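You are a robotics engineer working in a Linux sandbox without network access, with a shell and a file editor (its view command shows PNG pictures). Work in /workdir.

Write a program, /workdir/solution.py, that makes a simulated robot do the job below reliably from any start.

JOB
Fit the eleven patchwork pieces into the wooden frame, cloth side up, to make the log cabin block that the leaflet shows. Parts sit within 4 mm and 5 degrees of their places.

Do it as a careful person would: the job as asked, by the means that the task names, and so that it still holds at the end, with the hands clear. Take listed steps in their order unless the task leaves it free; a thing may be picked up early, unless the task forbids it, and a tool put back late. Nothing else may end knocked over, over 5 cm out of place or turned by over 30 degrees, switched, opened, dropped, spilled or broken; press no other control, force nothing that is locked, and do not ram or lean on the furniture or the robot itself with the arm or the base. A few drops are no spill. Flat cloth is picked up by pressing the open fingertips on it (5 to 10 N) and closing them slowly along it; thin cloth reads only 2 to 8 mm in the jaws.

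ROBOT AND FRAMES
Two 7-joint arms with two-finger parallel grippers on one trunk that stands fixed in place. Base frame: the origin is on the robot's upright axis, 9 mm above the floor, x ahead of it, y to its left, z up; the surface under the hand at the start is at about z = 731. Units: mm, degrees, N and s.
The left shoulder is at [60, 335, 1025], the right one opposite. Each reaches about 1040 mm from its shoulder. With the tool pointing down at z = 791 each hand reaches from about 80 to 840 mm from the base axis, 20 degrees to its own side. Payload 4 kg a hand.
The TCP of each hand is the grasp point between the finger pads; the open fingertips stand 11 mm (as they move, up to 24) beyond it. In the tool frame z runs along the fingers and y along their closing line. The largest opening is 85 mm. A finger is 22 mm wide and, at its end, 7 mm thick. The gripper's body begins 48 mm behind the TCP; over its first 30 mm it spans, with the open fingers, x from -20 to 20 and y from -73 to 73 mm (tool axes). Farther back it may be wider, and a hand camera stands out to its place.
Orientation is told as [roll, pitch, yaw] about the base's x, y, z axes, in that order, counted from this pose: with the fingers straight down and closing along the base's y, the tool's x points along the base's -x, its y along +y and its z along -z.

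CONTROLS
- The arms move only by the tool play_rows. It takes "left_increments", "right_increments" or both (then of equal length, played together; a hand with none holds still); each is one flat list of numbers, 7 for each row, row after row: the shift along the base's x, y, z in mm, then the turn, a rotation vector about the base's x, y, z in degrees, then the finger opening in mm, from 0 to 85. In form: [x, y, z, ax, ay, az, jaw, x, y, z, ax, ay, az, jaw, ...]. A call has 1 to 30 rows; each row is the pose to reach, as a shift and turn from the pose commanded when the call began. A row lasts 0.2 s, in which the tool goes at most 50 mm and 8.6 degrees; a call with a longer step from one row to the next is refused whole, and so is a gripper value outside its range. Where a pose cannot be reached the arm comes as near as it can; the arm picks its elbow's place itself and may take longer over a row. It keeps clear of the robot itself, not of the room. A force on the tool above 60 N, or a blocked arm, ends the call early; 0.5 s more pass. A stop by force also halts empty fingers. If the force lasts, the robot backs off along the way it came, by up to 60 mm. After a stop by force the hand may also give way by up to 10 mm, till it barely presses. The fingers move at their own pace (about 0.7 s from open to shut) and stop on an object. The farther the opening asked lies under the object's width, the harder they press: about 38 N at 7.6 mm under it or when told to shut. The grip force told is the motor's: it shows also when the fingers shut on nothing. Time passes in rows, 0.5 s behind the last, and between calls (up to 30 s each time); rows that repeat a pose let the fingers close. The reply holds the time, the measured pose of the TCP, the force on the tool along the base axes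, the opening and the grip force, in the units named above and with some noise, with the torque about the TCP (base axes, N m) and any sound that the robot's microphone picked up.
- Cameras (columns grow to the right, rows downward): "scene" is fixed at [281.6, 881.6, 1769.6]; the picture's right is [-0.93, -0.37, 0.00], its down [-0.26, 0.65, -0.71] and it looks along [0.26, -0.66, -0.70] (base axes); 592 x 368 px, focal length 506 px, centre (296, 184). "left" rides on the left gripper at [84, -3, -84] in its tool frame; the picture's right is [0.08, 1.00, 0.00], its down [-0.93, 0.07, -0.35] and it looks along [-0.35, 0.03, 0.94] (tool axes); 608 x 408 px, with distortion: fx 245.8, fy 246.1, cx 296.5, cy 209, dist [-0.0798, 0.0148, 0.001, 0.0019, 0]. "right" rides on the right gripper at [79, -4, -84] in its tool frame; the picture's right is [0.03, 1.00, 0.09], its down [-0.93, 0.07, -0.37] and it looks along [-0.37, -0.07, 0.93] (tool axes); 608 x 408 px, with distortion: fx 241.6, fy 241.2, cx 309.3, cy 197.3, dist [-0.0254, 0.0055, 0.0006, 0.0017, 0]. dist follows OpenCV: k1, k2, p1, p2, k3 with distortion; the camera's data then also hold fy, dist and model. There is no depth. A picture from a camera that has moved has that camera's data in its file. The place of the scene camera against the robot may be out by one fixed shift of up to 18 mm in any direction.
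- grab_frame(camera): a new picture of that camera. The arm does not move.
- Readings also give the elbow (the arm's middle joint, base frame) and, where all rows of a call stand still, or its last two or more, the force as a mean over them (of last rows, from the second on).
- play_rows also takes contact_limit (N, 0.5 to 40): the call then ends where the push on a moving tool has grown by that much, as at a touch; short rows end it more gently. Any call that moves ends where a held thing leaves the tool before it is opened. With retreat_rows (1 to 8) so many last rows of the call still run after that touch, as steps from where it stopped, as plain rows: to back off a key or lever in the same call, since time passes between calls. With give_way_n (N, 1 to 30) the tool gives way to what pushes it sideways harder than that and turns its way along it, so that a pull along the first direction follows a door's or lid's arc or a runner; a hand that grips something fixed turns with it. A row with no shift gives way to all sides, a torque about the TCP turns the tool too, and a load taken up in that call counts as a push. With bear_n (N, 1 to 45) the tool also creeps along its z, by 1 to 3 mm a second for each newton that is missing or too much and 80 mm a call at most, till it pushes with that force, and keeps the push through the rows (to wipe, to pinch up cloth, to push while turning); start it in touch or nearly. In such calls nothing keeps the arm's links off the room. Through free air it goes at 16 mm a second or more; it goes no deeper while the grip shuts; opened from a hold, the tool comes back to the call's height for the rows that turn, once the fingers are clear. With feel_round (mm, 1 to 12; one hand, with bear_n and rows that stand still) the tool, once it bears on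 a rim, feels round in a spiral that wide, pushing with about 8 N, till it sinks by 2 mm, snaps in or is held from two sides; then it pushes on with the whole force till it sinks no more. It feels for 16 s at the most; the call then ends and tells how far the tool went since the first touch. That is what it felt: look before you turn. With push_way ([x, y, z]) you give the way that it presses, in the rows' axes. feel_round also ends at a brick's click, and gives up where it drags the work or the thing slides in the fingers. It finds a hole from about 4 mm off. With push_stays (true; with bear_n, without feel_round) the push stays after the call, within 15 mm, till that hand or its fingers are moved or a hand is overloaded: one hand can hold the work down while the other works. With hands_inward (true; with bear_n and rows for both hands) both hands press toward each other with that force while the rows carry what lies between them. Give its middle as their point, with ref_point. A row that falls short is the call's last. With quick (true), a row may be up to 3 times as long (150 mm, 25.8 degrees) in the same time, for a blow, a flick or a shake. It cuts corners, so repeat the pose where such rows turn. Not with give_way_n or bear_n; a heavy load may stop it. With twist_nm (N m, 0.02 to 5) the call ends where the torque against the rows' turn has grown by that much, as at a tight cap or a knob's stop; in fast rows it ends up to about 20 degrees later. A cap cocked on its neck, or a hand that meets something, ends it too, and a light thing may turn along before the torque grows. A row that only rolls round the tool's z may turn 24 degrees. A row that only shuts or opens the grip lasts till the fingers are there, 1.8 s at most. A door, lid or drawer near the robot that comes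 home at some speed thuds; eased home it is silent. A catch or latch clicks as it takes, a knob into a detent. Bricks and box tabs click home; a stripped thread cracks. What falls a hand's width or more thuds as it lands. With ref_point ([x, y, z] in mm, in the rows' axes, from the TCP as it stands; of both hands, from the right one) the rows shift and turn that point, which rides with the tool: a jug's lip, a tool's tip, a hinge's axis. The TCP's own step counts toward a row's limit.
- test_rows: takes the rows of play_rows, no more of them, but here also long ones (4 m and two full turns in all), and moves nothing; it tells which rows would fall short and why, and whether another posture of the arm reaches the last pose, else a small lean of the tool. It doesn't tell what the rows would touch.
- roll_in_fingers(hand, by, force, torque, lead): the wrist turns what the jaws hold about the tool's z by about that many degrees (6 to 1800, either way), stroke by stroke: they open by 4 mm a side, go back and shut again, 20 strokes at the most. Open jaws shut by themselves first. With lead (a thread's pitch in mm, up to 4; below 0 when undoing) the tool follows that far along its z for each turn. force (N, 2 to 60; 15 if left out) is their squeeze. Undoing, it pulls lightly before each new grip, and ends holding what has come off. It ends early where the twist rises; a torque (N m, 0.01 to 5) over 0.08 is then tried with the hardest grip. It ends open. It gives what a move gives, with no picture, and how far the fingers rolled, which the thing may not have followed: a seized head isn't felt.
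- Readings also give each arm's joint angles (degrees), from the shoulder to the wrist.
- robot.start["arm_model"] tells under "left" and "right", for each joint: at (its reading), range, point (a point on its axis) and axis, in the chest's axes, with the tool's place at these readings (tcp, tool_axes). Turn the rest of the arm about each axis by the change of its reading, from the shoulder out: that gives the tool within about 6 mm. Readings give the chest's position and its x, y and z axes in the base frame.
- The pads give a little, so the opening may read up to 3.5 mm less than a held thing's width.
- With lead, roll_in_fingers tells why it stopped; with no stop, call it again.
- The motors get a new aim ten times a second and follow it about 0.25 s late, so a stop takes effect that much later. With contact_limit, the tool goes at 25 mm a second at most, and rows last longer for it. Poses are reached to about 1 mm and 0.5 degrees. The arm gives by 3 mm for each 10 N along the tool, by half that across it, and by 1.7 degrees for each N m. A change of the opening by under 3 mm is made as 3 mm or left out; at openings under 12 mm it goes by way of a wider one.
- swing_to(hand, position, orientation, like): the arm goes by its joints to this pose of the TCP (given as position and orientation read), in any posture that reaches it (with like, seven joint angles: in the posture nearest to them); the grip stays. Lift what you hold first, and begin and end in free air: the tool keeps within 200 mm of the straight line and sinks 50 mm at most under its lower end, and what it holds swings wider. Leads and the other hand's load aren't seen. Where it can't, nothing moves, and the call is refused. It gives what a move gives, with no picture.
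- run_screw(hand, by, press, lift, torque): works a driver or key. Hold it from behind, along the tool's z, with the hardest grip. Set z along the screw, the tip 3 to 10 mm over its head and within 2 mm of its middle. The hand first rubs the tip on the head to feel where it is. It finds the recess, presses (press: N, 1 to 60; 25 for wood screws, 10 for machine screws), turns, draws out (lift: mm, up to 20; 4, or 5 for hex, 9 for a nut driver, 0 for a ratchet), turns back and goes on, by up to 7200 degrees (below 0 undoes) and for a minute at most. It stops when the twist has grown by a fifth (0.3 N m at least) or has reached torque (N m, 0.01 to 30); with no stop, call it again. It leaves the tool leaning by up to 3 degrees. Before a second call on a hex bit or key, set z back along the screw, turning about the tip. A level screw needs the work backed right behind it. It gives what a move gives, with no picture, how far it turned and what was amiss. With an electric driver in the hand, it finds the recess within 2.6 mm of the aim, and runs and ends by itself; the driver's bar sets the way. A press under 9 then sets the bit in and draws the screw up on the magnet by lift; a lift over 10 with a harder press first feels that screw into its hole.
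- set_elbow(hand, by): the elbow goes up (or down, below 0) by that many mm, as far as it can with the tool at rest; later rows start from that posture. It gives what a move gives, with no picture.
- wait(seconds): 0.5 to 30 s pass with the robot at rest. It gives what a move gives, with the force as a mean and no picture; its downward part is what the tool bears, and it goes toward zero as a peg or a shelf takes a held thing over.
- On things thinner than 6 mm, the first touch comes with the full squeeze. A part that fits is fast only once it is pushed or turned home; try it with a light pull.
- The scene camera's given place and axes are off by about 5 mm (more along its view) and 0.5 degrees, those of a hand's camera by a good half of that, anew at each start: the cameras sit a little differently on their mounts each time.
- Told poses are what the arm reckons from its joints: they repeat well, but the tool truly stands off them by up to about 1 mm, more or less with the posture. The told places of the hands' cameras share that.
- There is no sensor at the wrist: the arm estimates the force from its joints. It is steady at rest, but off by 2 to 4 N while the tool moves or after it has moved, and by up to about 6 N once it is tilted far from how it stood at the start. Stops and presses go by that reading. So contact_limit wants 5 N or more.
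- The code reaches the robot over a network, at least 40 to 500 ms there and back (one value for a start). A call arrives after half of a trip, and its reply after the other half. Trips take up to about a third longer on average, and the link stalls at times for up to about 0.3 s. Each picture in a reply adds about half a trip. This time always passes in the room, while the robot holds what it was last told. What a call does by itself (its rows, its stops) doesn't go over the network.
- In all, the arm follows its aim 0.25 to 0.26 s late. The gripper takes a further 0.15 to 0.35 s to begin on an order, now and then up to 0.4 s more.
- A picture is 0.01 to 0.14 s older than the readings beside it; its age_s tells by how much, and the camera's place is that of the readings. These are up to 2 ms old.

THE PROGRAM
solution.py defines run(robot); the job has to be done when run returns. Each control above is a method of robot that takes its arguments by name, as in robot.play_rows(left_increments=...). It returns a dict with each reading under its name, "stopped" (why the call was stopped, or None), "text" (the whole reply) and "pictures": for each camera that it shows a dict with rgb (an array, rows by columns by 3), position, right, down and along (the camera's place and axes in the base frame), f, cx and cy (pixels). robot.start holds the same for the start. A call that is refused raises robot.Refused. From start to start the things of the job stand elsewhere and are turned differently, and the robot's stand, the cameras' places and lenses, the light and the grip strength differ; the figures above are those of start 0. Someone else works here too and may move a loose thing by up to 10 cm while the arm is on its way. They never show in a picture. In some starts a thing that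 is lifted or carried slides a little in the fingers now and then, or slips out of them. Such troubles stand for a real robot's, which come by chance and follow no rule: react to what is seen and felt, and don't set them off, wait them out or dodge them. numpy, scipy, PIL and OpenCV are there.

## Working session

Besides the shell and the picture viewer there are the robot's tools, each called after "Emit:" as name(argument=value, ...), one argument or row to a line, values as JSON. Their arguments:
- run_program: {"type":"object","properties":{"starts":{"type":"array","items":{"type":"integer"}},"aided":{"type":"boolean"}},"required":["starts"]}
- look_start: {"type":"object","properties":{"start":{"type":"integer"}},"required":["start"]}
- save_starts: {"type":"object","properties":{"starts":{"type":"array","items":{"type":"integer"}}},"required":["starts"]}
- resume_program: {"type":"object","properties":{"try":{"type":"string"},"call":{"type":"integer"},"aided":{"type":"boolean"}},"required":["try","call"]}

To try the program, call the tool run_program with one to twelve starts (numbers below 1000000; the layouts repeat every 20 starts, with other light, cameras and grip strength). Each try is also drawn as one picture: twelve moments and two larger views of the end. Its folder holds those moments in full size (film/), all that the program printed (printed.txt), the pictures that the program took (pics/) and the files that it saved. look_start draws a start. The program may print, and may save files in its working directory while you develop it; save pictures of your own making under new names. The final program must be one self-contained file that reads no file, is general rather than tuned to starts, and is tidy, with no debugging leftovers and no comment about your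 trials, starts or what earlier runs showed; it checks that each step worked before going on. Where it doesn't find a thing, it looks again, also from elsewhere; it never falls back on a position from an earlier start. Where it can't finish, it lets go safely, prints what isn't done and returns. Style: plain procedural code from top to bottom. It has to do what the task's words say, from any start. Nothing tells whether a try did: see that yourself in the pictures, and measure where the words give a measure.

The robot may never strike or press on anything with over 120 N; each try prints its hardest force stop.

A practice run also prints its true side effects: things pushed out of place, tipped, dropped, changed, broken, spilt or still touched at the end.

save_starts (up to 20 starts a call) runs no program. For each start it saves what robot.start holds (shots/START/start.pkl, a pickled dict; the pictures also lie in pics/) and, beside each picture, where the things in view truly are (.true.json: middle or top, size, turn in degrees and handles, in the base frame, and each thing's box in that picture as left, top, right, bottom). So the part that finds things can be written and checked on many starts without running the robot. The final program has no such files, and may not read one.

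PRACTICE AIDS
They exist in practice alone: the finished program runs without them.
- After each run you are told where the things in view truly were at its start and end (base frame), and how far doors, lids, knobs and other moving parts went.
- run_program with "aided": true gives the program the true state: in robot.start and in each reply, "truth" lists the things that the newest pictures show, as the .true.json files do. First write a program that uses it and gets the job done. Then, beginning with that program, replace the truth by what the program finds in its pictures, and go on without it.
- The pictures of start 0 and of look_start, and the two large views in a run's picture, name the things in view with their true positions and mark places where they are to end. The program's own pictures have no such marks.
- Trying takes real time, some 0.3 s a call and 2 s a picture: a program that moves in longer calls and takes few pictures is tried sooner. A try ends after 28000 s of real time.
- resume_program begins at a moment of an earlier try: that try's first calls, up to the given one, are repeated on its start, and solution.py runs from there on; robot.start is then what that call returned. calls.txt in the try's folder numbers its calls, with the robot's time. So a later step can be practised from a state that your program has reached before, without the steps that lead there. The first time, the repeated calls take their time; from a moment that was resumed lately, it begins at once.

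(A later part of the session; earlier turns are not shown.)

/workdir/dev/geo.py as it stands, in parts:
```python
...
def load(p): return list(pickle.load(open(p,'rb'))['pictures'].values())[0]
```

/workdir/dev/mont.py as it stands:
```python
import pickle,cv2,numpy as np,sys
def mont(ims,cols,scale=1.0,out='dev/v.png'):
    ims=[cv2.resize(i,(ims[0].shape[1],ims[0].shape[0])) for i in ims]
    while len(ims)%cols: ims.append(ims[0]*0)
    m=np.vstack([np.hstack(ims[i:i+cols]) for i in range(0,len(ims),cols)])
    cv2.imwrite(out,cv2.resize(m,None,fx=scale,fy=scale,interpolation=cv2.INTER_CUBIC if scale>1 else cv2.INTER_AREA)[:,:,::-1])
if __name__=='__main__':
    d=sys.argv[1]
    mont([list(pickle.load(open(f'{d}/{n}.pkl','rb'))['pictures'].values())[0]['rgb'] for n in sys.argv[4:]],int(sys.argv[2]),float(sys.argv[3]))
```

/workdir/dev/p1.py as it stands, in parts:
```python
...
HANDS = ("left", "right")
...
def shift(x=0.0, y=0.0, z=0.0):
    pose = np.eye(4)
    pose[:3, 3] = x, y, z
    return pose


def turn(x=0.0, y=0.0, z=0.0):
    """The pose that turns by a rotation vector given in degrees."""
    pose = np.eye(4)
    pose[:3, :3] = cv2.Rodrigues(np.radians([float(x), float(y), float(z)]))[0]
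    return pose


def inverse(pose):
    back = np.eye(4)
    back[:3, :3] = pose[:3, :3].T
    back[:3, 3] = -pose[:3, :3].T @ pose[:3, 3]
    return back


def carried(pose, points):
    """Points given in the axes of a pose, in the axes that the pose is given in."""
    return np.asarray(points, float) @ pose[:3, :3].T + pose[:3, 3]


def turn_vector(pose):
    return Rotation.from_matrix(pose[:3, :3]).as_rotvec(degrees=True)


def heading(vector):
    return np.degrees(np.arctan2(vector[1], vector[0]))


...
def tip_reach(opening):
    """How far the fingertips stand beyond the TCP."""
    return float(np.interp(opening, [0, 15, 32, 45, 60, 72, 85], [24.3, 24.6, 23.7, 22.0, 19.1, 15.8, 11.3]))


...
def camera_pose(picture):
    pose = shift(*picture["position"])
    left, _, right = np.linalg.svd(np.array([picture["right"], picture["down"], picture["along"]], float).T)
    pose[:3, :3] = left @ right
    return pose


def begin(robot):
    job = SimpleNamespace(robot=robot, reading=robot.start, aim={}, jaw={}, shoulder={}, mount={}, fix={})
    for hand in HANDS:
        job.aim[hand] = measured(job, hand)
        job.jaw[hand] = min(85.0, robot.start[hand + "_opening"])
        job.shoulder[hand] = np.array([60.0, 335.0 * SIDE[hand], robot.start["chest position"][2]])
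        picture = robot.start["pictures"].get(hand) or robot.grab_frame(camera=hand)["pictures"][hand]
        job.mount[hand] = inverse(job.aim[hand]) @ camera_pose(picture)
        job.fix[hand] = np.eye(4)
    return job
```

View /workdir/dev/v.png

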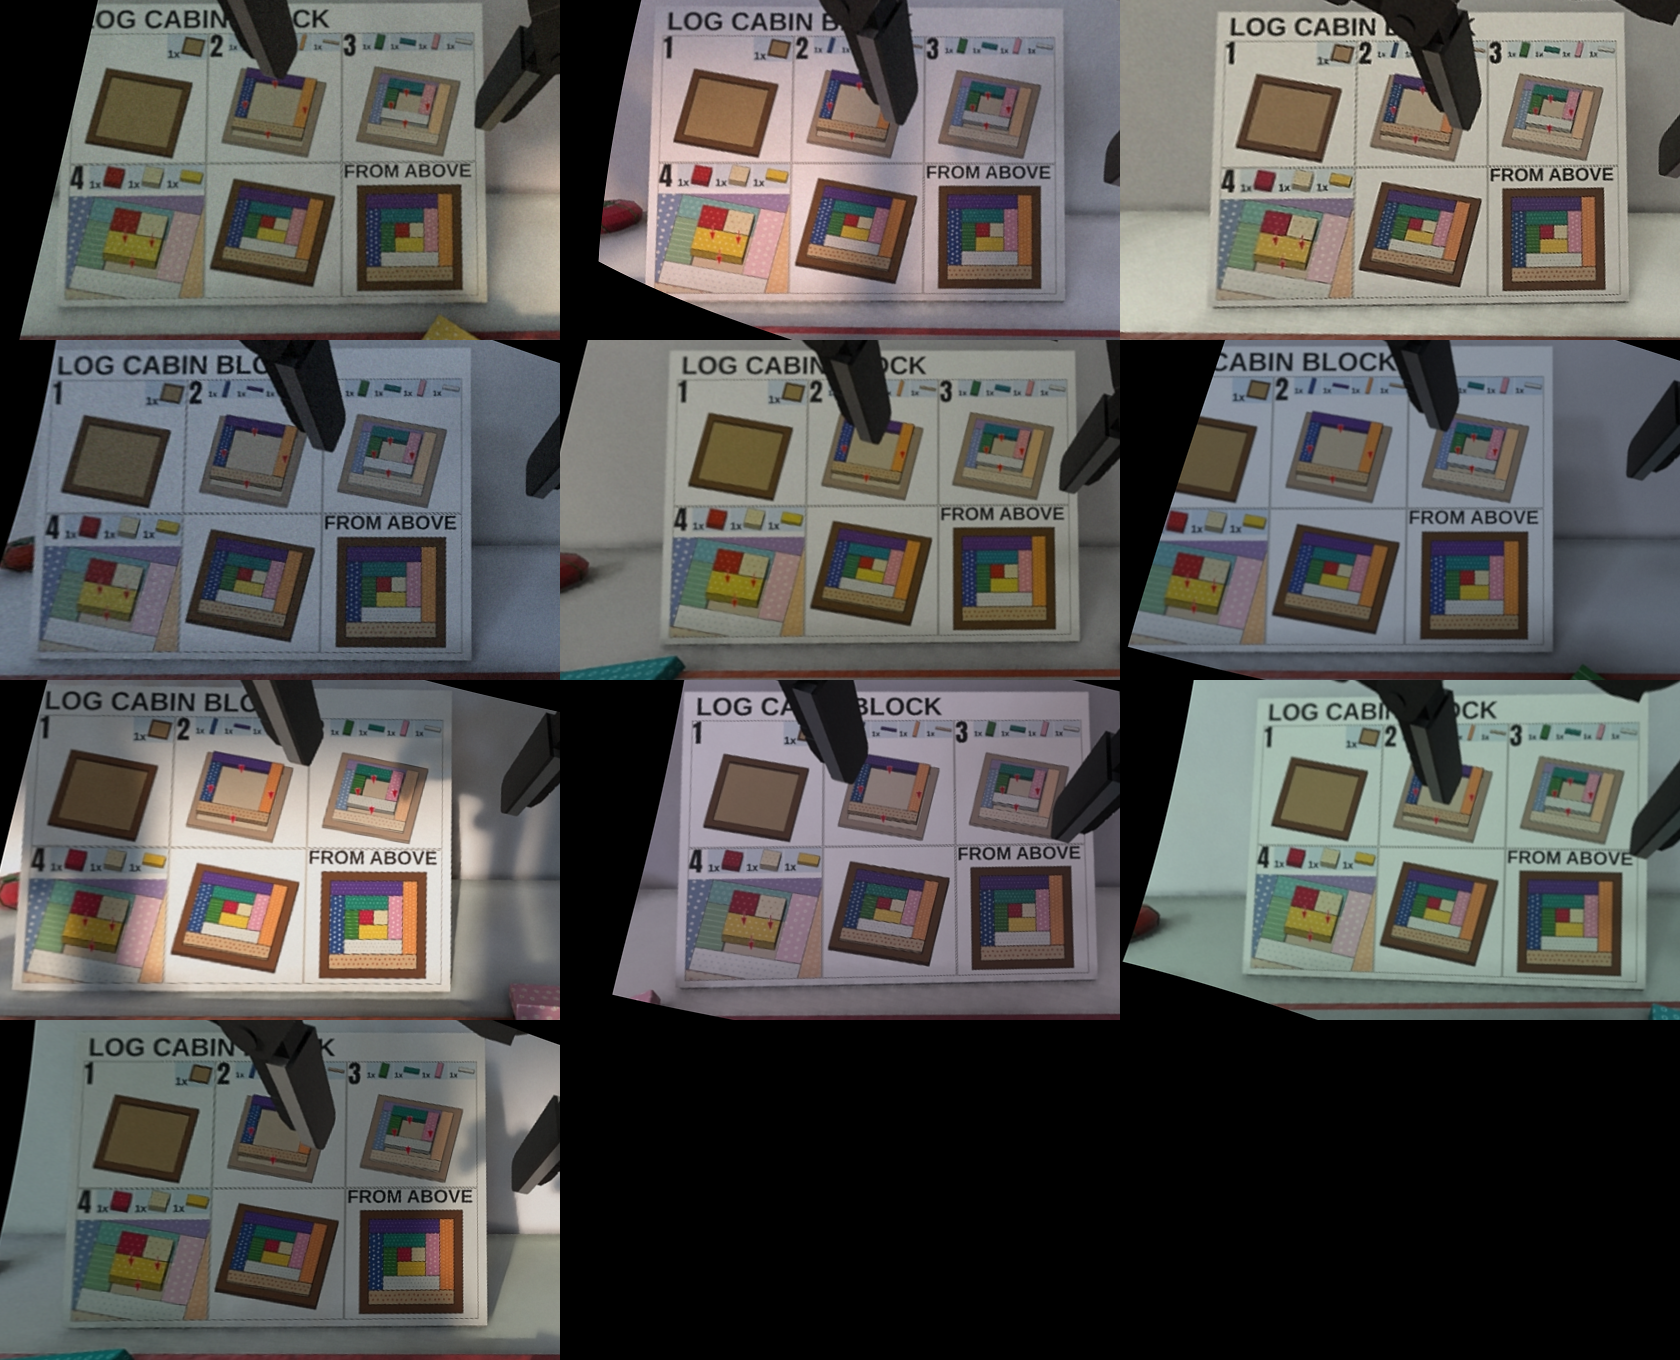

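```bash
cd /workdir
cat > dev/p2.py <<'E'


# ---------------------------------------------------------------- pictures

CORNERS = np.array(list(product((-1.0, 1.0), repeat=3)))


def block(low, high):
    """The eight corners of an upright box."""
    return np.where(CORNERS < 0, low, high).astype(float)


def gripper_hulls(opening):
    """Convex parts, in the tool's axes, that together hold all that a hand camera sees of its gripper."""
    tip, half = tip_reach(opening), opening / 2
    hulls = [block([-38, -42, -100], [38, 42, -62])]
    for side in (np.array([1, 1, 1]), np.array([1, -1, 1])):
        end = block([-11, half, tip], [11, half + 8, tip])
        back = block([-9, half, tip - 38], [9, half + 15, tip - 8])
        root = block([-13, half, tip - 44], [13, half + 16, tip - 36])
        joint = block([-19, half, tip - 56], [19, half + 30, tip - 41])
        knuckle = block([-20, 4, -85], [20, 62 + half / 3, -55])
        hulls += [np.vstack([end, back, root]) * side, np.vstack([joint, knuckle]) * side]
    return hulls


def eye_pose(job, view):
    return view.told @ job.fix[view.hand]


def project(job, view, points):
    """Pixels of points of the base frame; far outside the picture for what the camera cannot see."""
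    local = carried(inverse(eye_pose(job, view)), points)
    depth = np.maximum(local[..., 2], 1e-3)
    x, y = local[..., 0] / depth, local[..., 1] / depth
    k1, k2, p1, p2, k3 = view.dist
    square = x * x + y * y
    inside = square < 4.0
    square = np.minimum(square, 4.0)
    gain = 1 + square * (k1 + square * (k2 + square * k3))
    column = x * gain + inside * (2 * p1 * x * y + p2 * (square + 2 * x * x))
    row = y * gain + inside * (p1 * (square + 2 * y * y) + 2 * p2 * x * y)
    return np.clip(np.stack([column, row], -1) * view.focal + view.centre, -3000, 3000)


def sampled(image, pixels):
    flat = pixels.reshape(-1, pixels.shape[-2], 2).astype(np.float32)
    return cv2.remap(image, flat, None, cv2.INTER_LINEAR).reshape(pixels.shape[:-1] + image.shape[2:])


def tones(rgb):
    """Logarithmic brightness, redness and yellowness: shade and colour casts only shift them."""
    red, green, blue = np.moveaxis(np.log(np.maximum(rgb, 0) + 8.0), -1, 0)
    light = np.log(rgb @ np.float32([0.3, 0.55, 0.15]) + 8.0)
    return np.stack([light, red - green, (red + green) / 2 - blue], -1).astype(np.float32)


def make_view(job, hand, picture, tool, opening):
    view = SimpleNamespace(
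        hand=hand, told=camera_pose(picture), tool=tool, rgb=picture["rgb"].astype(np.float32),
        focal=np.array([picture["f"], picture.get("fy", picture["f"])]),
        centre=np.array([picture["cx"], picture["cy"]]), dist=picture.get("dist", np.zeros(5)))
    hidden = np.zeros(view.rgb.shape[:2], np.uint8)
    for hull in gripper_hulls(opening):
        pixels = project(job, view, carried(tool, hull))
        cv2.fillConvexPoly(hidden, cv2.convexHull(np.round(pixels).astype(np.int32)), 1)
    view.clear = 1 - cv2.dilate(hidden, np.ones((5, 5), np.uint8)).astype(np.float32)
    return view


def look(job, hand):
    picture = job.robot.grab_frame(camera=hand)["pictures"][hand]
    return make_view(job, hand, picture, camera_pose(picture) @ inverse(job.mount[hand]),
                     job.reading[hand + "_opening"])


def behind(eye, points, boxes):
    """Which points are hidden from the eye by any of the boxes (pose, half sizes)."""
    hidden = np.zeros(points.shape[:-1], bool)
    for pose, half in boxes:
        start = carried(inverse(pose), eye)
        way = carried(inverse(pose), points) - start
        way[np.abs(way) < 1e-9] = 1e-9
        one, two = (-half - start) / way, (half - start) / way
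        enter, leave = np.minimum(one, two).max(-1), np.maximum(one, two).min(-1)
        hidden |= (enter < leave) & (enter < 1) & (leave > 0)
    return hidden


def plane_grid(pose, half_x, half_y, pitch):
    """Points on a pose's xy plane; rows run along its y, columns along its x."""
    x, y = np.meshgrid(np.arange(-half_x, half_x + 0.01, pitch), np.arange(-half_y, half_y + 0.01, pitch))
    return carried(pose, np.stack([x, y, np.zeros_like(x)], -1))


def flattened(job, view, grid):
    """The picture's colours at the points of a grid, and where they are seen at all."""
    pixels = project(job, view, grid)
    return sampled(view.rgb, pixels), sampled(view.clear, pixels) > 0.99


def oblong(size, half_x, half_y, angle):
    """A kernel that is 1 within a turned rectangle; all lengths in pixels."""
    y, x = np.mgrid[-size:size + 1, -size:size + 1]
    cos, sin = np.cos(np.radians(angle)), np.sin(np.radians(angle))
    inside = np.minimum(half_x - np.abs(cos * x + sin * y), half_y - np.abs(cos * y - sin * x))
    return np.clip(inside + 0.5, 0, 1).astype(np.float32)


def mean_under(image, kernel):
    return cv2.filter2D(image, -1, kernel / kernel.sum(), borderType=cv2.BORDER_CONSTANT)


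# ------------------------------------------------------------ edge fitting

FINE = 0.25             # pixels between the samples across an edge


def rim_walls(half_x, half_y, top, foot, pitch, facing=1.0):
    """Short stretches of the four walls of a rectangle: rows of top point, half stretch, outward way, drop."""
    walls = []
    for out in ([1, 0, 0], [0, 1, 0], [-1, 0, 0], [0, -1, 0]):
        out = np.array(out, float)
        along = np.array([-out[1], out[0], 0])
        distance, length = (half_x, half_y - 2) if out[0] else (half_y, half_x - 2)
        count = max(2, round(2 * length / pitch))
        for place in (np.arange(count) + 0.5) * 2 * length / count - length:
            walls.append([out * distance + along * place + [0, 0, top], along * length / count,
                          out * facing, [0, 0, foot - top]])
    return np.array(walls)


def edge_profiles(job, view, pose, walls, span, boxes=()):
    """For each wall in sight, how well the picture shows it at each shift across its expected place."""
    eye = eye_pose(job, view)[:3, 3]
    top = carried(pose, walls[:, 0])
    along, out, drop = (walls[:, k] @ pose[:3, :3].T for k in (1, 2, 3))
    facing = ((eye - top) * out).sum(1) > 0
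    outline = top + drop * facing[:, None]
    line = project(job, view, outline[:, None] + along[:, None] * np.linspace(-1, 1, 15)[:, None])
    middle, tangent = line[:, 7], line[:, -1] - line[:, 0]
    length = np.linalg.norm(tangent, axis=1)
    normal = tangent[:, ::-1] * [1, -1] / np.maximum(length, 1e-6)[:, None]
    normal *= np.sign(((project(job, view, outline + out) - middle) * normal).sum(1))[:, None]
    width = ((middle - project(job, view, top)) * normal).sum(1)
    probes = np.stack([np.full(len(top), 3.0), -width - 3.0], 1)
    probes = line[:, ::7, None] + normal[:, None, None] * probes[:, None, :, None]
    seen = (length > 2) & (sampled(view.clear, probes).min((1, 2)) > 0.99)
    ends = along[:, None] * np.array([-1, 0, 1])[:, None]
    seen &= ~behind(eye, top[:, None] + ends, boxes).any(1)
    if not seen.any():
        return None
    footless = behind(eye, outline[:, None] + ends, boxes).any(1)[seen]
    line, normal, width = line[seen], normal[seen], width[seen]
    steps = np.arange(-span - 3, span + 3 + FINE / 2, FINE)
    kernel = np.arange(-3, 3 + FINE / 2, FINE)
    kernel = kernel * np.exp(-kernel ** 2 / 2)
    kernel = (kernel / kernel[kernel > 0].sum())[None].astype(np.float32)
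    changes = []
    for back in (np.where(footless, width, 0), width):
        pixels = line[:, :, None] + normal[:, None, None] * (steps - back[:, None])[:, None, :, None]
        colours = np.sort(sampled(view.rgb, pixels), axis=1)[:, 3:-3].mean(1)
        level = cv2.filter2D(colours, -1, np.abs(kernel) / 2)
        rise = cv2.filter2D(colours, -1, kernel)
        change = tones(level + rise / 2) - tones(level - rise / 2)
        clear = cv2.erode(sampled(view.clear, pixels[:, ::7]).min(1), np.ones_like(kernel, np.uint8))
        changes.append((change * (clear > 0.99)[..., None])[:, 12:-12])
    hue = np.linalg.norm(changes[0][..., 1:], axis=-1)
    strength = 1.5 * hue + 0.5 * np.abs(changes[0][..., 0]) + 0.5 * np.abs(changes[1][..., 0])
    return SimpleNamespace(
        view=view, index=np.flatnonzero(seen), points=carried(inverse(pose), outline[seen]), normal=normal,
        level=(line[:, 7] * normal).sum(1), shifts=steps[12:-12], strength=strength,
        outer=changes[0], inner=changes[1], width=width)


def misfit(job, profile, pose):
    """How far, in pixels across them, the walls of a thing at this pose lie from where the profiles were taken."""
    return (project(job, profile.view, carried(pose, profile.points)) * profile.normal).sum(-1) - profile.level


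def best_shifts(profile, around=0.0, within=np.inf):
    """The shift with the strongest edge for each wall, and how much it is to be trusted (0 to 1)."""
    strength = profile.strength
    peak = np.zeros(strength.shape, bool)
    peak[:, 1:-1] = (strength[:, 1:-1] >= strength[:, :-2]) & (strength[:, 1:-1] > strength[:, 2:])
    peak &= np.abs(profile.shifts - np.reshape(around, (-1, 1))) <= within
    best = (strength * peak).argmax(1)
    return profile.shifts[best], np.clip(((strength * peak).max(1) - 0.04) / 0.15, 0, 1)


def nudged(pose, step):
    """A pose shifted (mm) and turned about its own middle (degrees) along the base's axes."""
    return shift(*pose[:3, 3] + step[:3]) @ turn(*step[3:6]) @ shift(*-pose[:3, 3]) @ pose


# --------------------------------------------------------------- the frame

# Sizes in units of a piece's width.
OUTER, INNER, RIM, FLOOR, THICK = 117 / 32, 97 / 32, 14 / 32, 5 / 32, 0.5


def frame_walls(unit, empty):
    walls = [rim_walls(OUTER * unit, OUTER * unit, RIM * unit, 0, 18)]
    if empty:
        walls.append(rim_walls(INNER * unit, INNER * unit, RIM * unit, FLOOR * unit, 18, -1))
    return np.vstack(walls)


def frame_profiles(job, view, pose, span, empty, boxes=()):
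    """Edge profiles of the frame, keeping only changes of the kind that its walls make."""
    walls = frame_walls(job.unit, empty)
    profile = edge_profiles(job, view, pose, walls, span, boxes)
    if profile is not None:
        outside = (walls[profile.index, 0] * walls[profile.index, 2]).sum(1) > 0
        paler = profile.outer[..., 1] + profile.outer[..., 2] < 0
        dark_wall = np.sqrt(np.maximum(profile.outer[..., 0], 0) * np.maximum(-profile.inner[..., 0], 0))
        profile.strength = np.where(outside[:, None], profile.strength * paler,
                                    dark_wall * (profile.width > 2.5)[:, None])
    return profile


def grey_tone(view):
    """The tone that grey things have in this camera's pictures."""
    tone = tones(cv2.blur(view.rgb, (5, 5)))[view.clear > 0]
    grey = np.median(tone, 0)
    for _ in range(3):
        grey = np.median(tone[np.linalg.norm(tone[:, 1:] - grey[1:], axis=1) < 0.15], 0)
    return grey * np.float32([0, 1, 1])


def search_frame(job, views, height):
    """The frame's rough pose: a square band of brown with colour inside and none around. None if there is none."""
    pitch = 3.0
    grid = plane_grid(shift(620, 0, height + RIM * job.unit), 390, 600, pitch)
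    brown, coloured, count = (np.zeros(grid.shape[:2], np.float32) for _ in range(3))
    for view in views:
        rgb, seen = flattened(job, view, grid)
        _, red, yellow = np.moveaxis(tones(rgb) - job.grey[view.hand], -1, 0)
        brown += seen * np.clip((np.minimum(red + 0.1, yellow) - 0.14) / 0.12, 0, 1) * (red < 2 * yellow)
        coloured += seen * np.clip((np.hypot(red, yellow) - 0.12) / 0.12, 0, 1)
        count += seen
    brown, coloured = brown / np.maximum(count, 1), coloured / np.maximum(count, 1)
    best, pose = 0.6, None
    for angle in np.arange(-45, 45, 3.0):
        hole, square, around = (oblong(66, half / pitch, half / pitch, angle)
                                for half in job.unit * np.array([INNER, OUTER, OUTER + 0.6]))
        score = (0.6 * mean_under(brown, square - hole) + 0.4 * mean_under(coloured, hole)
                 - 0.6 * mean_under(brown, around - square))
        if score.max() > best:
            best, spot = score.max(), grid[np.unravel_index(score.argmax(), score.shape)]
            pose = shift(spot[0], spot[1], height) @ turn(z=angle)
    return pose


def calibrate(job, views, spans):
    """Fit the empty frame's pose and size, and how the hand cameras truly sit, to all these views of it.

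    Gives the share of the frame's walls in sight that were found where the fit has them.
    """
    told = np.array([0.3, 0.3, 0.3, 3.0, 3.0, 3.0] * 2)
    for span in spans:
        profiles = [p for p in (frame_profiles(job, v, job.frame, span, span < 5) for v in views) if p]
        if not profiles:
            return 0.0
        found = [best_shifts(profile) for profile in profiles]
        frame, unit = job.frame, job.unit
        start = [0.0] * 5 + [v for hand in HANDS for v in (*job.fix[hand][:3, 3], *turn_vector(job.fix[hand]))]

        def residuals(values):
            job.frame = nudged(frame, np.array([*values[:3], 0, 0, values[3]]))
            job.unit = unit + values[4]
            for hand, fix in zip(HANDS, (values[5:11], values[11:])):
                job.fix[hand] = shift(*fix[:3]) @ turn(*fix[3:])
            sized = job.frame @ np.diag([job.unit / unit] * 3 + [1])
            parts = [softened(misfit(job, p, sized) - shifts, span / 5) * trust
                     for p, (shifts, trust) in zip(profiles, found)]
            felt = [10 * (job.frame[2, 3] + FLOOR * job.unit - floor) for floor in job.felt.values()]
            return np.concatenate(parts + [values[5:] * told * max(1, span / 3), felt, [0.3 * values[4]]])

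        residuals(least_squares(residuals, start, diff_step=None, max_nfev=15).x)
    return np.mean(np.concatenate([(np.abs(misfit(job, p, job.frame) - shifts) < 1.5) & (trust > 0.2)
                                   for p, (shifts, trust) in zip(profiles, found)]))


def softened(errors, scale):
    """Errors whose squares grow only slowly beyond the scale, so that false edges count little."""
    return np.sign(errors) * scale * np.sqrt(np.log1p((errors / scale) ** 2))
E
cat > dev/lib.py <<'E'
import sys,pickle,glob,time,os
sys.path.insert(0,'/workdir/dev')
for _p in sorted(glob.glob('/workdir/dev/p[0-9].py')): exec(compile(open(_p).read(),_p,'exec'))
from mont import mont
np.set_printoptions(precision=2,suppress=True,linewidth=200)
def mkjob(d):
    job=SimpleNamespace(mount=d['mount'],shoulder=d['shoulder'],fix={h:np.eye(4) for h in HANDS},unit=32.,felt={},grey={})
    return job
def mkviews(job,d,tags):
    out=[]
    for v in d['V']:
        if v['tag'] in tags:
            w=make_view(job,v['hand'],v['pic'],v['tool'],v['opening']); w.tag=v['tag']; out.append(w)
    return out
def trueframe(d):
    f=d['T']['wooden block frame']; return shift(*f['centre'][:2],f['foot_top_z'][0])@turn(z=f['yaw']+90),f['size'][0]/234*32
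def drawbox(job,view,im,pose,half,col=(0,255,0),k=1):
    c=carried(pose,CORNERS*half)
    for i in range(8):
        for j in range(i):
            if bin(i^j).count('1')==1:
                p=project(job,view,np.linspace(c[i],c[j],8))
                if np.abs(p).max()<2000: cv2.polylines(im,[np.round(((p+.5)*k-.5)*16).astype(np.int32)],False,col,1,cv2.LINE_AA,4)
E
cat > dev/t1.py <<'E'
from lib import *
ims=[]
for p in sorted(glob.glob('runs/005*/data.pkl')):
    d=pickle.load(open(p,'rb')); job=mkjob(d); F,u=trueframe(d); t=time.time()
    V=mkviews(job,d,('start','first'))
    for v in V[:2]: job.grey[v.hand]=grey_tone(v)
    job.frame=search_frame(job,V[:3],749)
    def rep(): e=inverse(F)@job.frame; return e[:3,3],round(heading(e[:3,0]),2).item(),round(float(job.unit-u),2)
    print(p,*rep(),end=' | ')
    q=calibrate(job,V[:3],(14,8,4,3)); print(round(q,2),*rep())
    V+=mkviews(job,d,('calib','survey','low'))
    q=calibrate(job,V,(10,6,3,2)); print('   ',round(q,2),*rep(),end=' | ')
    job.felt={h:(t[0][2,3]-23.7) for h,t in d['touch'].items()}
    V=mkviews(job,d,('first','calib','survey','low'))
    q=calibrate(job,V,(3,2)); print('   ',round(q,2),*rep(),round(time.time()-t,1),[np.r_[job.fix[h][:3,3],turn_vector(job.fix[h])] for h in HANDS])
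    print('     rms',np.array([np.median(np.abs(best_shifts(frame_profiles(job,v,job.frame,2,True))[0])) for v in V]))
    pickle.dump(job,open(p.replace('data','job'),'wb'))
    for v in mkviews(job,d,('low','first'))[:2]:
        im=np.clip(v.rgb*1.5,0,255).astype(np.uint8); im[cv2.Canny((v.clear*255).astype(np.uint8),50,100)>0]=(255,0,0)
        drawbox(job,v,im,job.frame@shift(z=RIM*job.unit/2),np.array([OUTER,OUTER,RIM/2])*job.unit); ims.append(im)
mont(ims[:6],3)
E
python3 dev/t1.py
```

```text
runs/005_start0/data.pkl [-7.19  1.13  9.  ] 1.0 0.0 | 0.73 [-0.59  1.27  6.53] 0.1 -0.24
    0.83 [-0.13 -0.52 -1.06] 0.27 -0.03 |     0.85 [-0.16 -0.52 -0.11] 0.28 -0.02 2.0 [array([-1.07, -2.57,  3.55, -0.05,  0.17, -0.02]), array([-2.05, -4.04,  3.95, -0.04, -0.  ,  0.17])]
     rms [0.25 0.25 0.25 0.25 0.25 0.25 0.25 0.25 0.25 0.38 0.25 0.5  0.5  0.25 0.25 0.25 0.25 0.5 ]
runs/005_start14/data.pkl [-0.07  2.   -6.  ] -1.0 0.68 | 0.76 [-1.1   0.99  4.2 ] -0.37 -0.37
    0.83 [ 0.14  0.03 -1.73] -0.3 -0.11 |     0.84 [ 0.06  0.06 -0.89] -0.31 -0.1 2.1 [array([-4.04, -1.6 ,  1.07, -0.2 , -0.01, -0.08]), array([-0.82, -1.32,  2.52,  0.27,  0.08, -0.37])]
     rms [0.5  0.25 0.25 0.25 0.25 0.25 0.25 0.25 0.5  0.25 0.25 0.25 0.25 0.25 0.25 0.25 0.25 0.5 ]
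runs/005_start21/data.pkl [-4.85 -2.34 -1.  ] -2.0 0.55 | 0.64 [-1.31 -3.8   0.76] -0.31 -0.21
    0.77 [ 0.23 -0.31  0.69] -0.25 -0.18 |     0.77 [ 0.22 -0.31  0.27] -0.25 -0.17 1.8 [array([ 0.28, -2.13, -2.57, -0.31, -0.15, -0.16]), array([ 1.15,  1.66,  4.66, -0.  ,  0.48, -0.14])]
     rms [0.25 0.25 0.25 0.5  0.25 0.25 0.25 0.25 0.25 0.25 0.25 0.25 0.75 0.25 0.25 0.25 0.38 0.5 ]
runs/005_start22/data.pkl [-4.92 -0.87  0.  ] 1.0 0.55 | 0.69 [-0.07  0.68  0.87] -0.12 -0.33
    0.81 [-0.32  0.18  0.27] -0.19 -0.18 |     0.83 [-0.3   0.17 -0.83] -0.21 -0.15 2.0 [array([ 1.84, -1.18, -0.71,  0.05, -0.11, -0.  ]), array([-0.83, -0.91,  0.29, -0.13, -0.15,  0.37])]
     rms [0.25 0.25 0.25 0.5  0.25 0.25 0.25 0.25 0.5  0.25 0.25 0.5  0.75 0.25 0.25 0.25 0.25 0.25]
runs/005_start23/data.pkl [ 4.   -0.07 -6.  ] 2.0 -0.14 | 0.68 [ 3.76 -0.17  0.67] 0.04 -0.3
    0.78 [ 0.48  0.67 -0.76] -0.26 -0.14 |     0.79 [ 0.49  0.68 -0.5 ] -0.23 -0.12 2.2 [array([ 1.39, -2.86, -0.82,  0.04, -0.14,  0.39]), array([ 1.11, -0.94, -1.07,  0.01, -0.27,  0.32])]
     rms [0.5  0.25 0.25 0.25 0.25 0.5  0.25 0.25 0.38 0.25 0.25 1.12 0.88 0.25 0.25 0.25 0.5  0.5 ]
runs/005_start24/data.pkl [ -7.47 -10.06   8.  ] 1.0 1.78 | 0.75 [-0.2  -1.13  4.18] -0.5 -0.26
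    0.82 [-0.33 -0.45  0.57] -0.49 -0.11 |     0.83 [-0.32 -0.42 -0.05] -0.5 -0.09 2.1 [array([ 4.13, -1.11,  3.86,  0.12,  0.1 ,  0.05]), array([-2.25, -1.59,  0.38,  0.19,  0.1 ,  0.07])]
     rms [0.5  0.5  0.5  0.62 0.25 0.25 0.38 0.25 0.25 0.5  0.25 0.5  0.25 0.5  0.25 0.25 0.25 0.25]
runs/005_start27/data.pkl [ 2.02  0.96 -5.  ] -1.0 0.55 | 0.74 [ 1.05 -0.71 -2.33] 0.25 0.08
    0.79 [ 0.5  -0.39 -1.29] 0.4 -0.02 |     0.8 [ 0.53 -0.46 -0.36] 0.4 -0.02 2.2 [array([-1.92, -2.11, -2.86, -0.13, -0.01, -0.16]), array([-0.25,  0.95,  1.93, -0.1 , -0.06, -0.65])]
     rms [0.5  0.25 0.   0.5  0.5  0.25 0.25 0.25 0.5  0.25 0.25 0.5  0.5  0.75 0.5  0.25 0.25 0.25]
runs/005_start30/data.pkl [-9.71  8.34  7.  ] 1.0 2.19 | 0.63 [ 0.08 -1.5   1.61] 0.18 -0.09
    0.75 [-0.53  0.21  0.25] 0.08 -0.09 |     0.76 [-0.54  0.24 -0.44] 0.11 -0.08 2.1 [array([-0.46, -0.57, -0.44,  0.01,  0.14,  0.27]), array([ 0.02, -0.87,  3.73, -0.3 ,  0.18,  0.17])]
     rms [0.38 0.25 0.25 0.25 0.5  0.25 0.25 0.25 0.25 0.5  0.25 0.5  0.62 0.5  0.25 0.25 0.25 0.5 ]
runs/005_start31/data.pkl [ 2.   -0.03  1.  ] 2.0 -2.19 | 0.68 [ 5.09 -1.04 -7.03] 0.26 -0.07
    0.81 [ 0.87  1.05 -1.98] 0.13 -0.14 |     0.82 [0.88 1.16 0.22] 0.12 -0.12 2.2 [array([ 0.87, -0.52,  0.46,  0.08, -0.12,  0.02]), array([ 1.8 , -1.4 , -9.74, -0.17, -0.12,  0.15])]
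     rms [0.38 0.5  0.25 0.5  0.75 0.25 0.5  0.5  0.25 0.25 0.25 0.25 0.5  0.25 0.25 0.25 0.25 0.75]
runs/005_start8/data.pkl [-7.93 -4.14  4.  ] 1.0 1.23 | 0.65 [-2.7  -0.   -0.82] -0.27 -0.13
    0.8 [-0.05  0.65  0.69] -0.02 -0.09 |     0.81 [-0.06  0.67 -0.14] -0.02 -0.09 2.0 [array([-1.09,  2.71, -0.52,  0.  ,  0.16, -0.01]), array([ 0.79,  0.88,  3.59, -0.22,  0.15, -0.12])]
     rms [0.5  0.25 0.25 0.25 0.5  0.25 0.25 0.25 0.25 0.25 0.5  0.5  0.25 0.5  0.25 0.25 0.25 0.25]
```

View /workdir/dev/v.png

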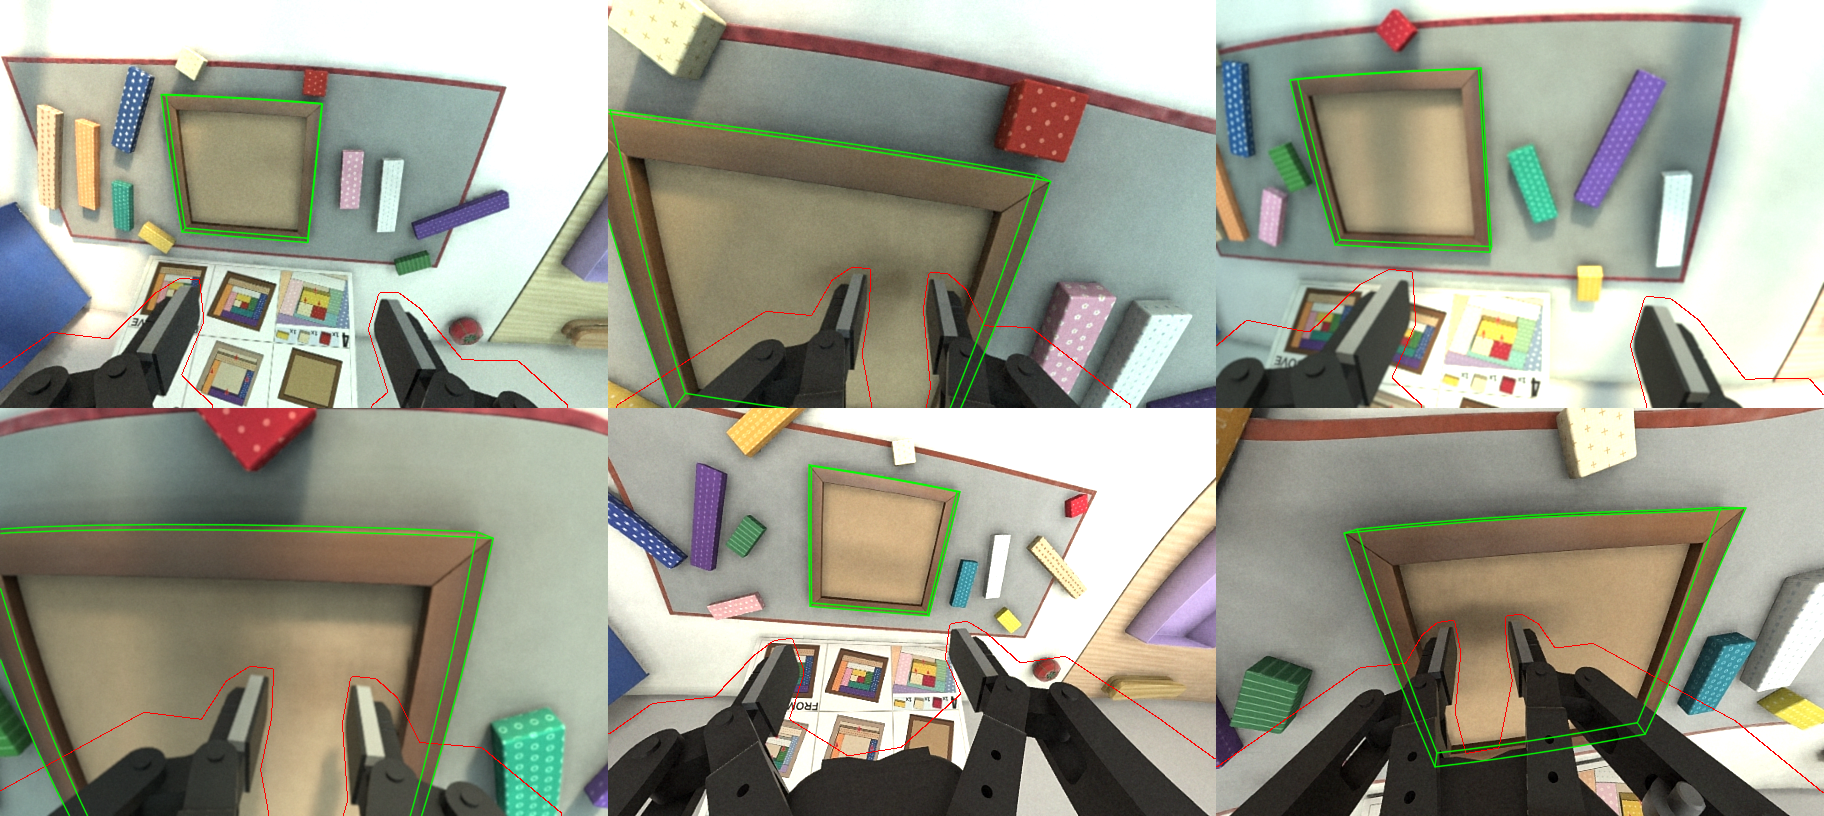

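```bash
cd /workdir && cat > dev/ed.py <<'E'
import re
def sub(path,old,new,count=1):
    s=open(path).read()
    assert s.count(old)>=1,('missing',old)
    assert count!=1 or s.count(old)==1,('many',old)
    open(path,'w').write(s.replace(old,new))
def fn(path,name,new):
    s=open(path).read()
    a=s.index('def '+name+'(')
    m=re.search(r'\n\n\n',s[a:]); b=a+m.start() if m else len(s.rstrip('\n'))
    if not new: b+=3
    open(path,'w').write(s[:a]+new.strip('\n')+s[b:])
E
cd dev && python3 - <<'E'
from ed import *
fn('p2.py','gripper_hulls','''
def gripper_hulls(opening):
    """Convex parts, in the tool's axes, that together hold all that a hand camera sees of its gripper."""
    tip, half = tip_reach(opening), opening / 2
    hulls = [np.vstack([block([-32, -36, -72], [32, 36, -62]), block([-20, -36, -62], [20, 36, -50])])]
    for side in (np.array([1, 1, 1]), np.array([1, -1, 1])):
        end = block([-11, half, tip], [11, half + 8, tip])
        back = block([-9, half, tip - 38], [9, half + 14, tip - 8])
        root = block([-13, half, tip - 44], [13, half + 15, tip - 36])
        joint = block([-17, half, tip - 58], [17, half + 28, tip - 44])
        knuckle = block([-20, 4, -80], [20, 52 + half / 2, -66])
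        hulls += [np.vstack([end, back, root]) * side, np.vstack([joint, knuckle]) * side]
    return hulls
''')
fn('p2.py','project','''
def project(job, view, points):
    """Pixels of points of the base frame; far outside the picture for what the camera cannot see."""
    local = carried(inverse(eye_pose(job, view)), points)
    depth = np.maximum(local[..., 2], 1e-3)
    x, y = local[..., 0] / depth, local[..., 1] / depth
    k1, k2, p1, p2, k3 = view.dist
    inside = x * x + y * y < view.widest
    square = np.minimum(x * x + y * y, view.widest)
    gain = 1 + square * (k1 + square * (k2 + square * k3))
    column = x * gain + inside * (2 * p1 * x * y + p2 * (square + 2 * x * x))
    row = y * gain + inside * (p1 * (square + 2 * y * y) + 2 * p2 * x * y)
    return np.clip(np.stack([column, row], -1) * view.focal + view.centre, -3000, 3000)
''')
fn('p2.py','make_view','''
def make_view(job, hand, picture, opening):
    """A hand camera's picture with its lens, its place, and where the gripper leaves it clear."""
    view = SimpleNamespace(
        hand=hand, told=camera_pose(picture), rgb=picture["rgb"].astype(np.float32),
        focal=np.array([picture["f"], picture.get("fy", picture["f"])]),
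        centre=np.array([picture["cx"], picture["cy"]]), dist=np.array(picture.get("dist", np.zeros(5)), float))
    view.tool = view.told @ inverse(job.mount[hand])
    lens = np.array([[view.focal[0], 0, view.centre[0]], [0, view.focal[1], view.centre[1]], [0, 0, 1]])
    pixels = np.dstack(np.indices(view.rgb.shape[:2], np.float32)[::-1])
    rays = cv2.undistortPoints(pixels.reshape(-1, 1, 2), lens, view.dist).reshape(pixels.shape)
    view.widest = 1.05 * float((rays ** 2).sum(-1).max())
    hidden = np.zeros((1000, 1000), np.uint8)
    for hull in gripper_hulls(opening):
        local = carried(inverse(job.mount[hand] @ job.fix[hand]), hull)
        spots = 500 + 250 * local[:, :2] / np.maximum(local[:, 2:], 2.0)
        cv2.fillConvexPoly(hidden, cv2.convexHull(np.round(spots).astype(np.int32)), 1)
    hidden = cv2.dilate(sampled(hidden, 500 + 250 * rays), np.ones((5, 5), np.uint8))
    view.clear = 1 - hidden.astype(np.float32)
    return view
''')
fn('p2.py','look','''
def look(job, hand):
    picture = job.robot.grab_frame(camera=hand)["pictures"][hand]
    return make_view(job, hand, picture, job.reading[hand + "_opening"])
''')
sub('lib.py',"v['pic'],v['tool'],v['opening']","v['pic'],v['opening']")
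E
cd .. && cat > dev/t2.py <<'E'
from lib import *
N=dict(beige=6,orange=5,purple=5,blue=4,white=4,pink=3,teal=3,green=2,yellow=2,cream=1,red=1)
rows={n:[] for n in list(N)+['rim','floor','table','edge']}
im=np.full((900,1800,3),255,np.uint8)
for p in sorted(glob.glob('runs/005*/data.pkl')):
    d=pickle.load(open(p,'rb')); job=pickle.load(open(p.replace('data','job'),'rb'))
    V=mkviews(job,d,('first','survey',*N))
    print(p,[(v.dist[:2],round(v.widest,2),job.grey[v.hand][1:]) for v in V if v.tag=='first'])
    def med(v,P):
        px=project(job,v,P); ok=sampled(v.clear,px)>.99
        if ok.mean()<.7: return None
        c=sampled(v.rgb,px)[ok]; return c.mean(0)
    for v in V:
        g=plane_grid(job.frame,150,365,6); rgb,seen=flattened(job,v,g); tn=tones(rgb)
        ok=seen&(np.linalg.norm((tn-job.grey[v.hand])[...,1:],axis=-1)<.25)
        for n in N:
            t=[t for k,t in d['T'].items() if k.startswith(n+' patch')][0]
            loc=carried(inverse(shift(*t['centre'])@turn(z=t['yaw'])),g); ok&=~((abs(loc[...,0])<t['size'][0]/2+12)&(abs(loc[...,1])<28))
        items=[]
        for n in N:
            t=[t for k,t in d['T'].items() if k.startswith(n+' patch')][0]
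            items.append((n,shift(*t['centre'])@turn(z=t['yaw'])@shift(z=8),t['size'][0]/2-6,9))
        items+=[('rim',job.frame@shift(0,s*3.35*job.unit,14),60,5) for s in(1,-1)]+[('floor',job.frame@shift(z=5),50,50),('table',job.frame@shift(-200,0,-9),20,100),('edge',job.frame@shift(-159,200,0),1,50)]
        for n,P,a,b in items:
            c=med(v,plane_grid(P,a,b,1.5))
            near=ok&(np.linalg.norm(g-P[:3,3],axis=-1)<(150 if n in('floor','table') else 90))
            if c is None or near.sum()<30 or np.linalg.norm(P[:3,3]-v.told[:3,3])>450: continue
            loc=np.median(tn[near],0)
            a,b=tones(c)-job.grey[v.hand],tones(c)-loc
            rows[n].append(np.r_[a,b])
            for k,q in enumerate((a,b)): cv2.circle(im,(int(450+k*900+q[1]*260),int(500-q[2]*260)),2,[int(x) for x in c*min(1.3,170/c.mean())],-1)
for n,r in rows.items(): r=np.array(r); print(n.ljust(7),len(r),r.mean(0),r.std(0))
cv2.imwrite('dev/v.png',im[:,:,::-1])
E
python3 dev/t2.py
```

```text
runs/005_start0/data.pkl [(array([-0.08,  0.01]), 3.02, array([-0.1, -0. ], dtype=float32)), (array([-0.03,  0.01]), 2.7, array([0.02, 0.09], dtype=float32))]
runs/005_start14/data.pkl [(array([-0.09, -0.01]), 2.19, array([-0.08,  0.03], dtype=float32)), (array([-0.09,  0.04]), 2.45, array([ 0.02, -0.07], dtype=float32))]
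runs/005_start21/data.pkl [(array([-0.09,  0.03]), 3.25, array([-0.  ,  0.06], dtype=float32)), (array([-0.08,  0.01]), 3.74, array([0.09, 0.1 ], dtype=float32))]
runs/005_start22/data.pkl [(array([-0.02,  0.01]), 2.77, array([-0.05, -0.01], dtype=float32)), (array([-0.04, -0.01]), 3.21, array([-0.08, -0.15], dtype=float32))]
runs/005_start23/data.pkl [(array([-0.05,  0.02]), 2.92, array([-0.01,  0.02], dtype=float32)), (array([-0.08,  0.02]), 2.63, array([-0.01,  0.  ], dtype=float32))]
runs/005_start24/data.pkl [(array([-0.03,  0.01]), 2.3, array([-0.07, -0.13], dtype=float32)), (array([-0.04,  0.  ]), 3.16, array([-0.07,  0.01], dtype=float32))]
runs/005_start27/data.pkl [(array([-0.1 ,  0.03]), 2.24, array([-0.06, -0.05], dtype=float32)), (array([-0.09,  0.02]), 3.38, array([-0.  ,  0.09], dtype=float32))]
runs/005_start30/data.pkl [(array([-0.08,  0.02]), 2.47, array([ 0.04, -0.05], dtype=float32)), (array([-0.03,  0.02]), 2.97, array([0.04, 0.  ], dtype=float32))]
runs/005_start31/data.pkl [(array([-0.03, -0.  ]), 3.39, array([-0.14, -0.01], dtype=float32)), (array([-0.03, -0.  ]), 2.83, array([ 0.01, -0.02], dtype=float32))]
runs/005_start8/data.pkl [(array([-0.05,  0.02]), 3.08, array([0.  , 0.03], dtype=float32)), (array([-0.09,  0.01]), 2.55, array([-0.02,  0.05], dtype=float32))]
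beige   87 [4.8  0.14 0.26 0.26 0.15 0.27] [0.23 0.03 0.04 0.1  0.03 0.05]
orange  99 [4.86 0.34 0.62 0.26 0.35 0.62] [0.15 0.04 0.07 0.09 0.05 0.08]
purple  100 [ 4.2   0.29 -0.49 -0.36  0.3  -0.47] [0.22 0.06 0.06 0.09 0.05 0.07]
blue    98 [ 4.3  -0.27 -0.56 -0.29 -0.25 -0.54] [0.15 0.08 0.05 0.09 0.07 0.04]
white   94 [ 5.14 -0.01 -0.03  0.49 -0.   -0.01] [0.16 0.01 0.01 0.09 0.02 0.02]
pink    96 [4.91 0.29 0.03 0.31 0.29 0.05] [0.18 0.04 0.04 0.09 0.04 0.03]
teal    104 [ 4.4  -0.82 -0.43 -0.19 -0.81 -0.42] [0.2  0.13 0.08 0.08 0.13 0.07]
green   99 [ 4.38 -0.51  0.12 -0.23 -0.49  0.14] [0.14 0.06 0.07 0.1  0.06 0.06]
yellow  93 [4.91 0.13 0.81 0.27 0.13 0.82] [0.16 0.04 0.18 0.07 0.03 0.18]
cream   63 [5.14 0.04 0.16 0.51 0.05 0.18] [0.15 0.02 0.03 0.11 0.01 0.02]
red     71 [ 4.31  1.11  0.47 -0.37  1.11  0.49] [0.21 0.13 0.18 0.1  0.12 0.18]
rim     155 [ 4.26  0.26  0.32 -0.37  0.26  0.33] [0.12 0.05 0.08 0.15 0.05 0.1 ]
floor   65 [4.7  0.15 0.3  0.13 0.14 0.29] [0.15 0.03 0.06 0.14 0.05 0.12]
table   24 [5.13 0.01 0.02 0.53 0.   0.01] [0.14 0.02 0.03 0.12 0.03 0.05]
edge    69 [ 4.25  0.58  0.32 -0.5   0.6   0.34] [0.18 0.14 0.13 0.13 0.14 0.13]
```

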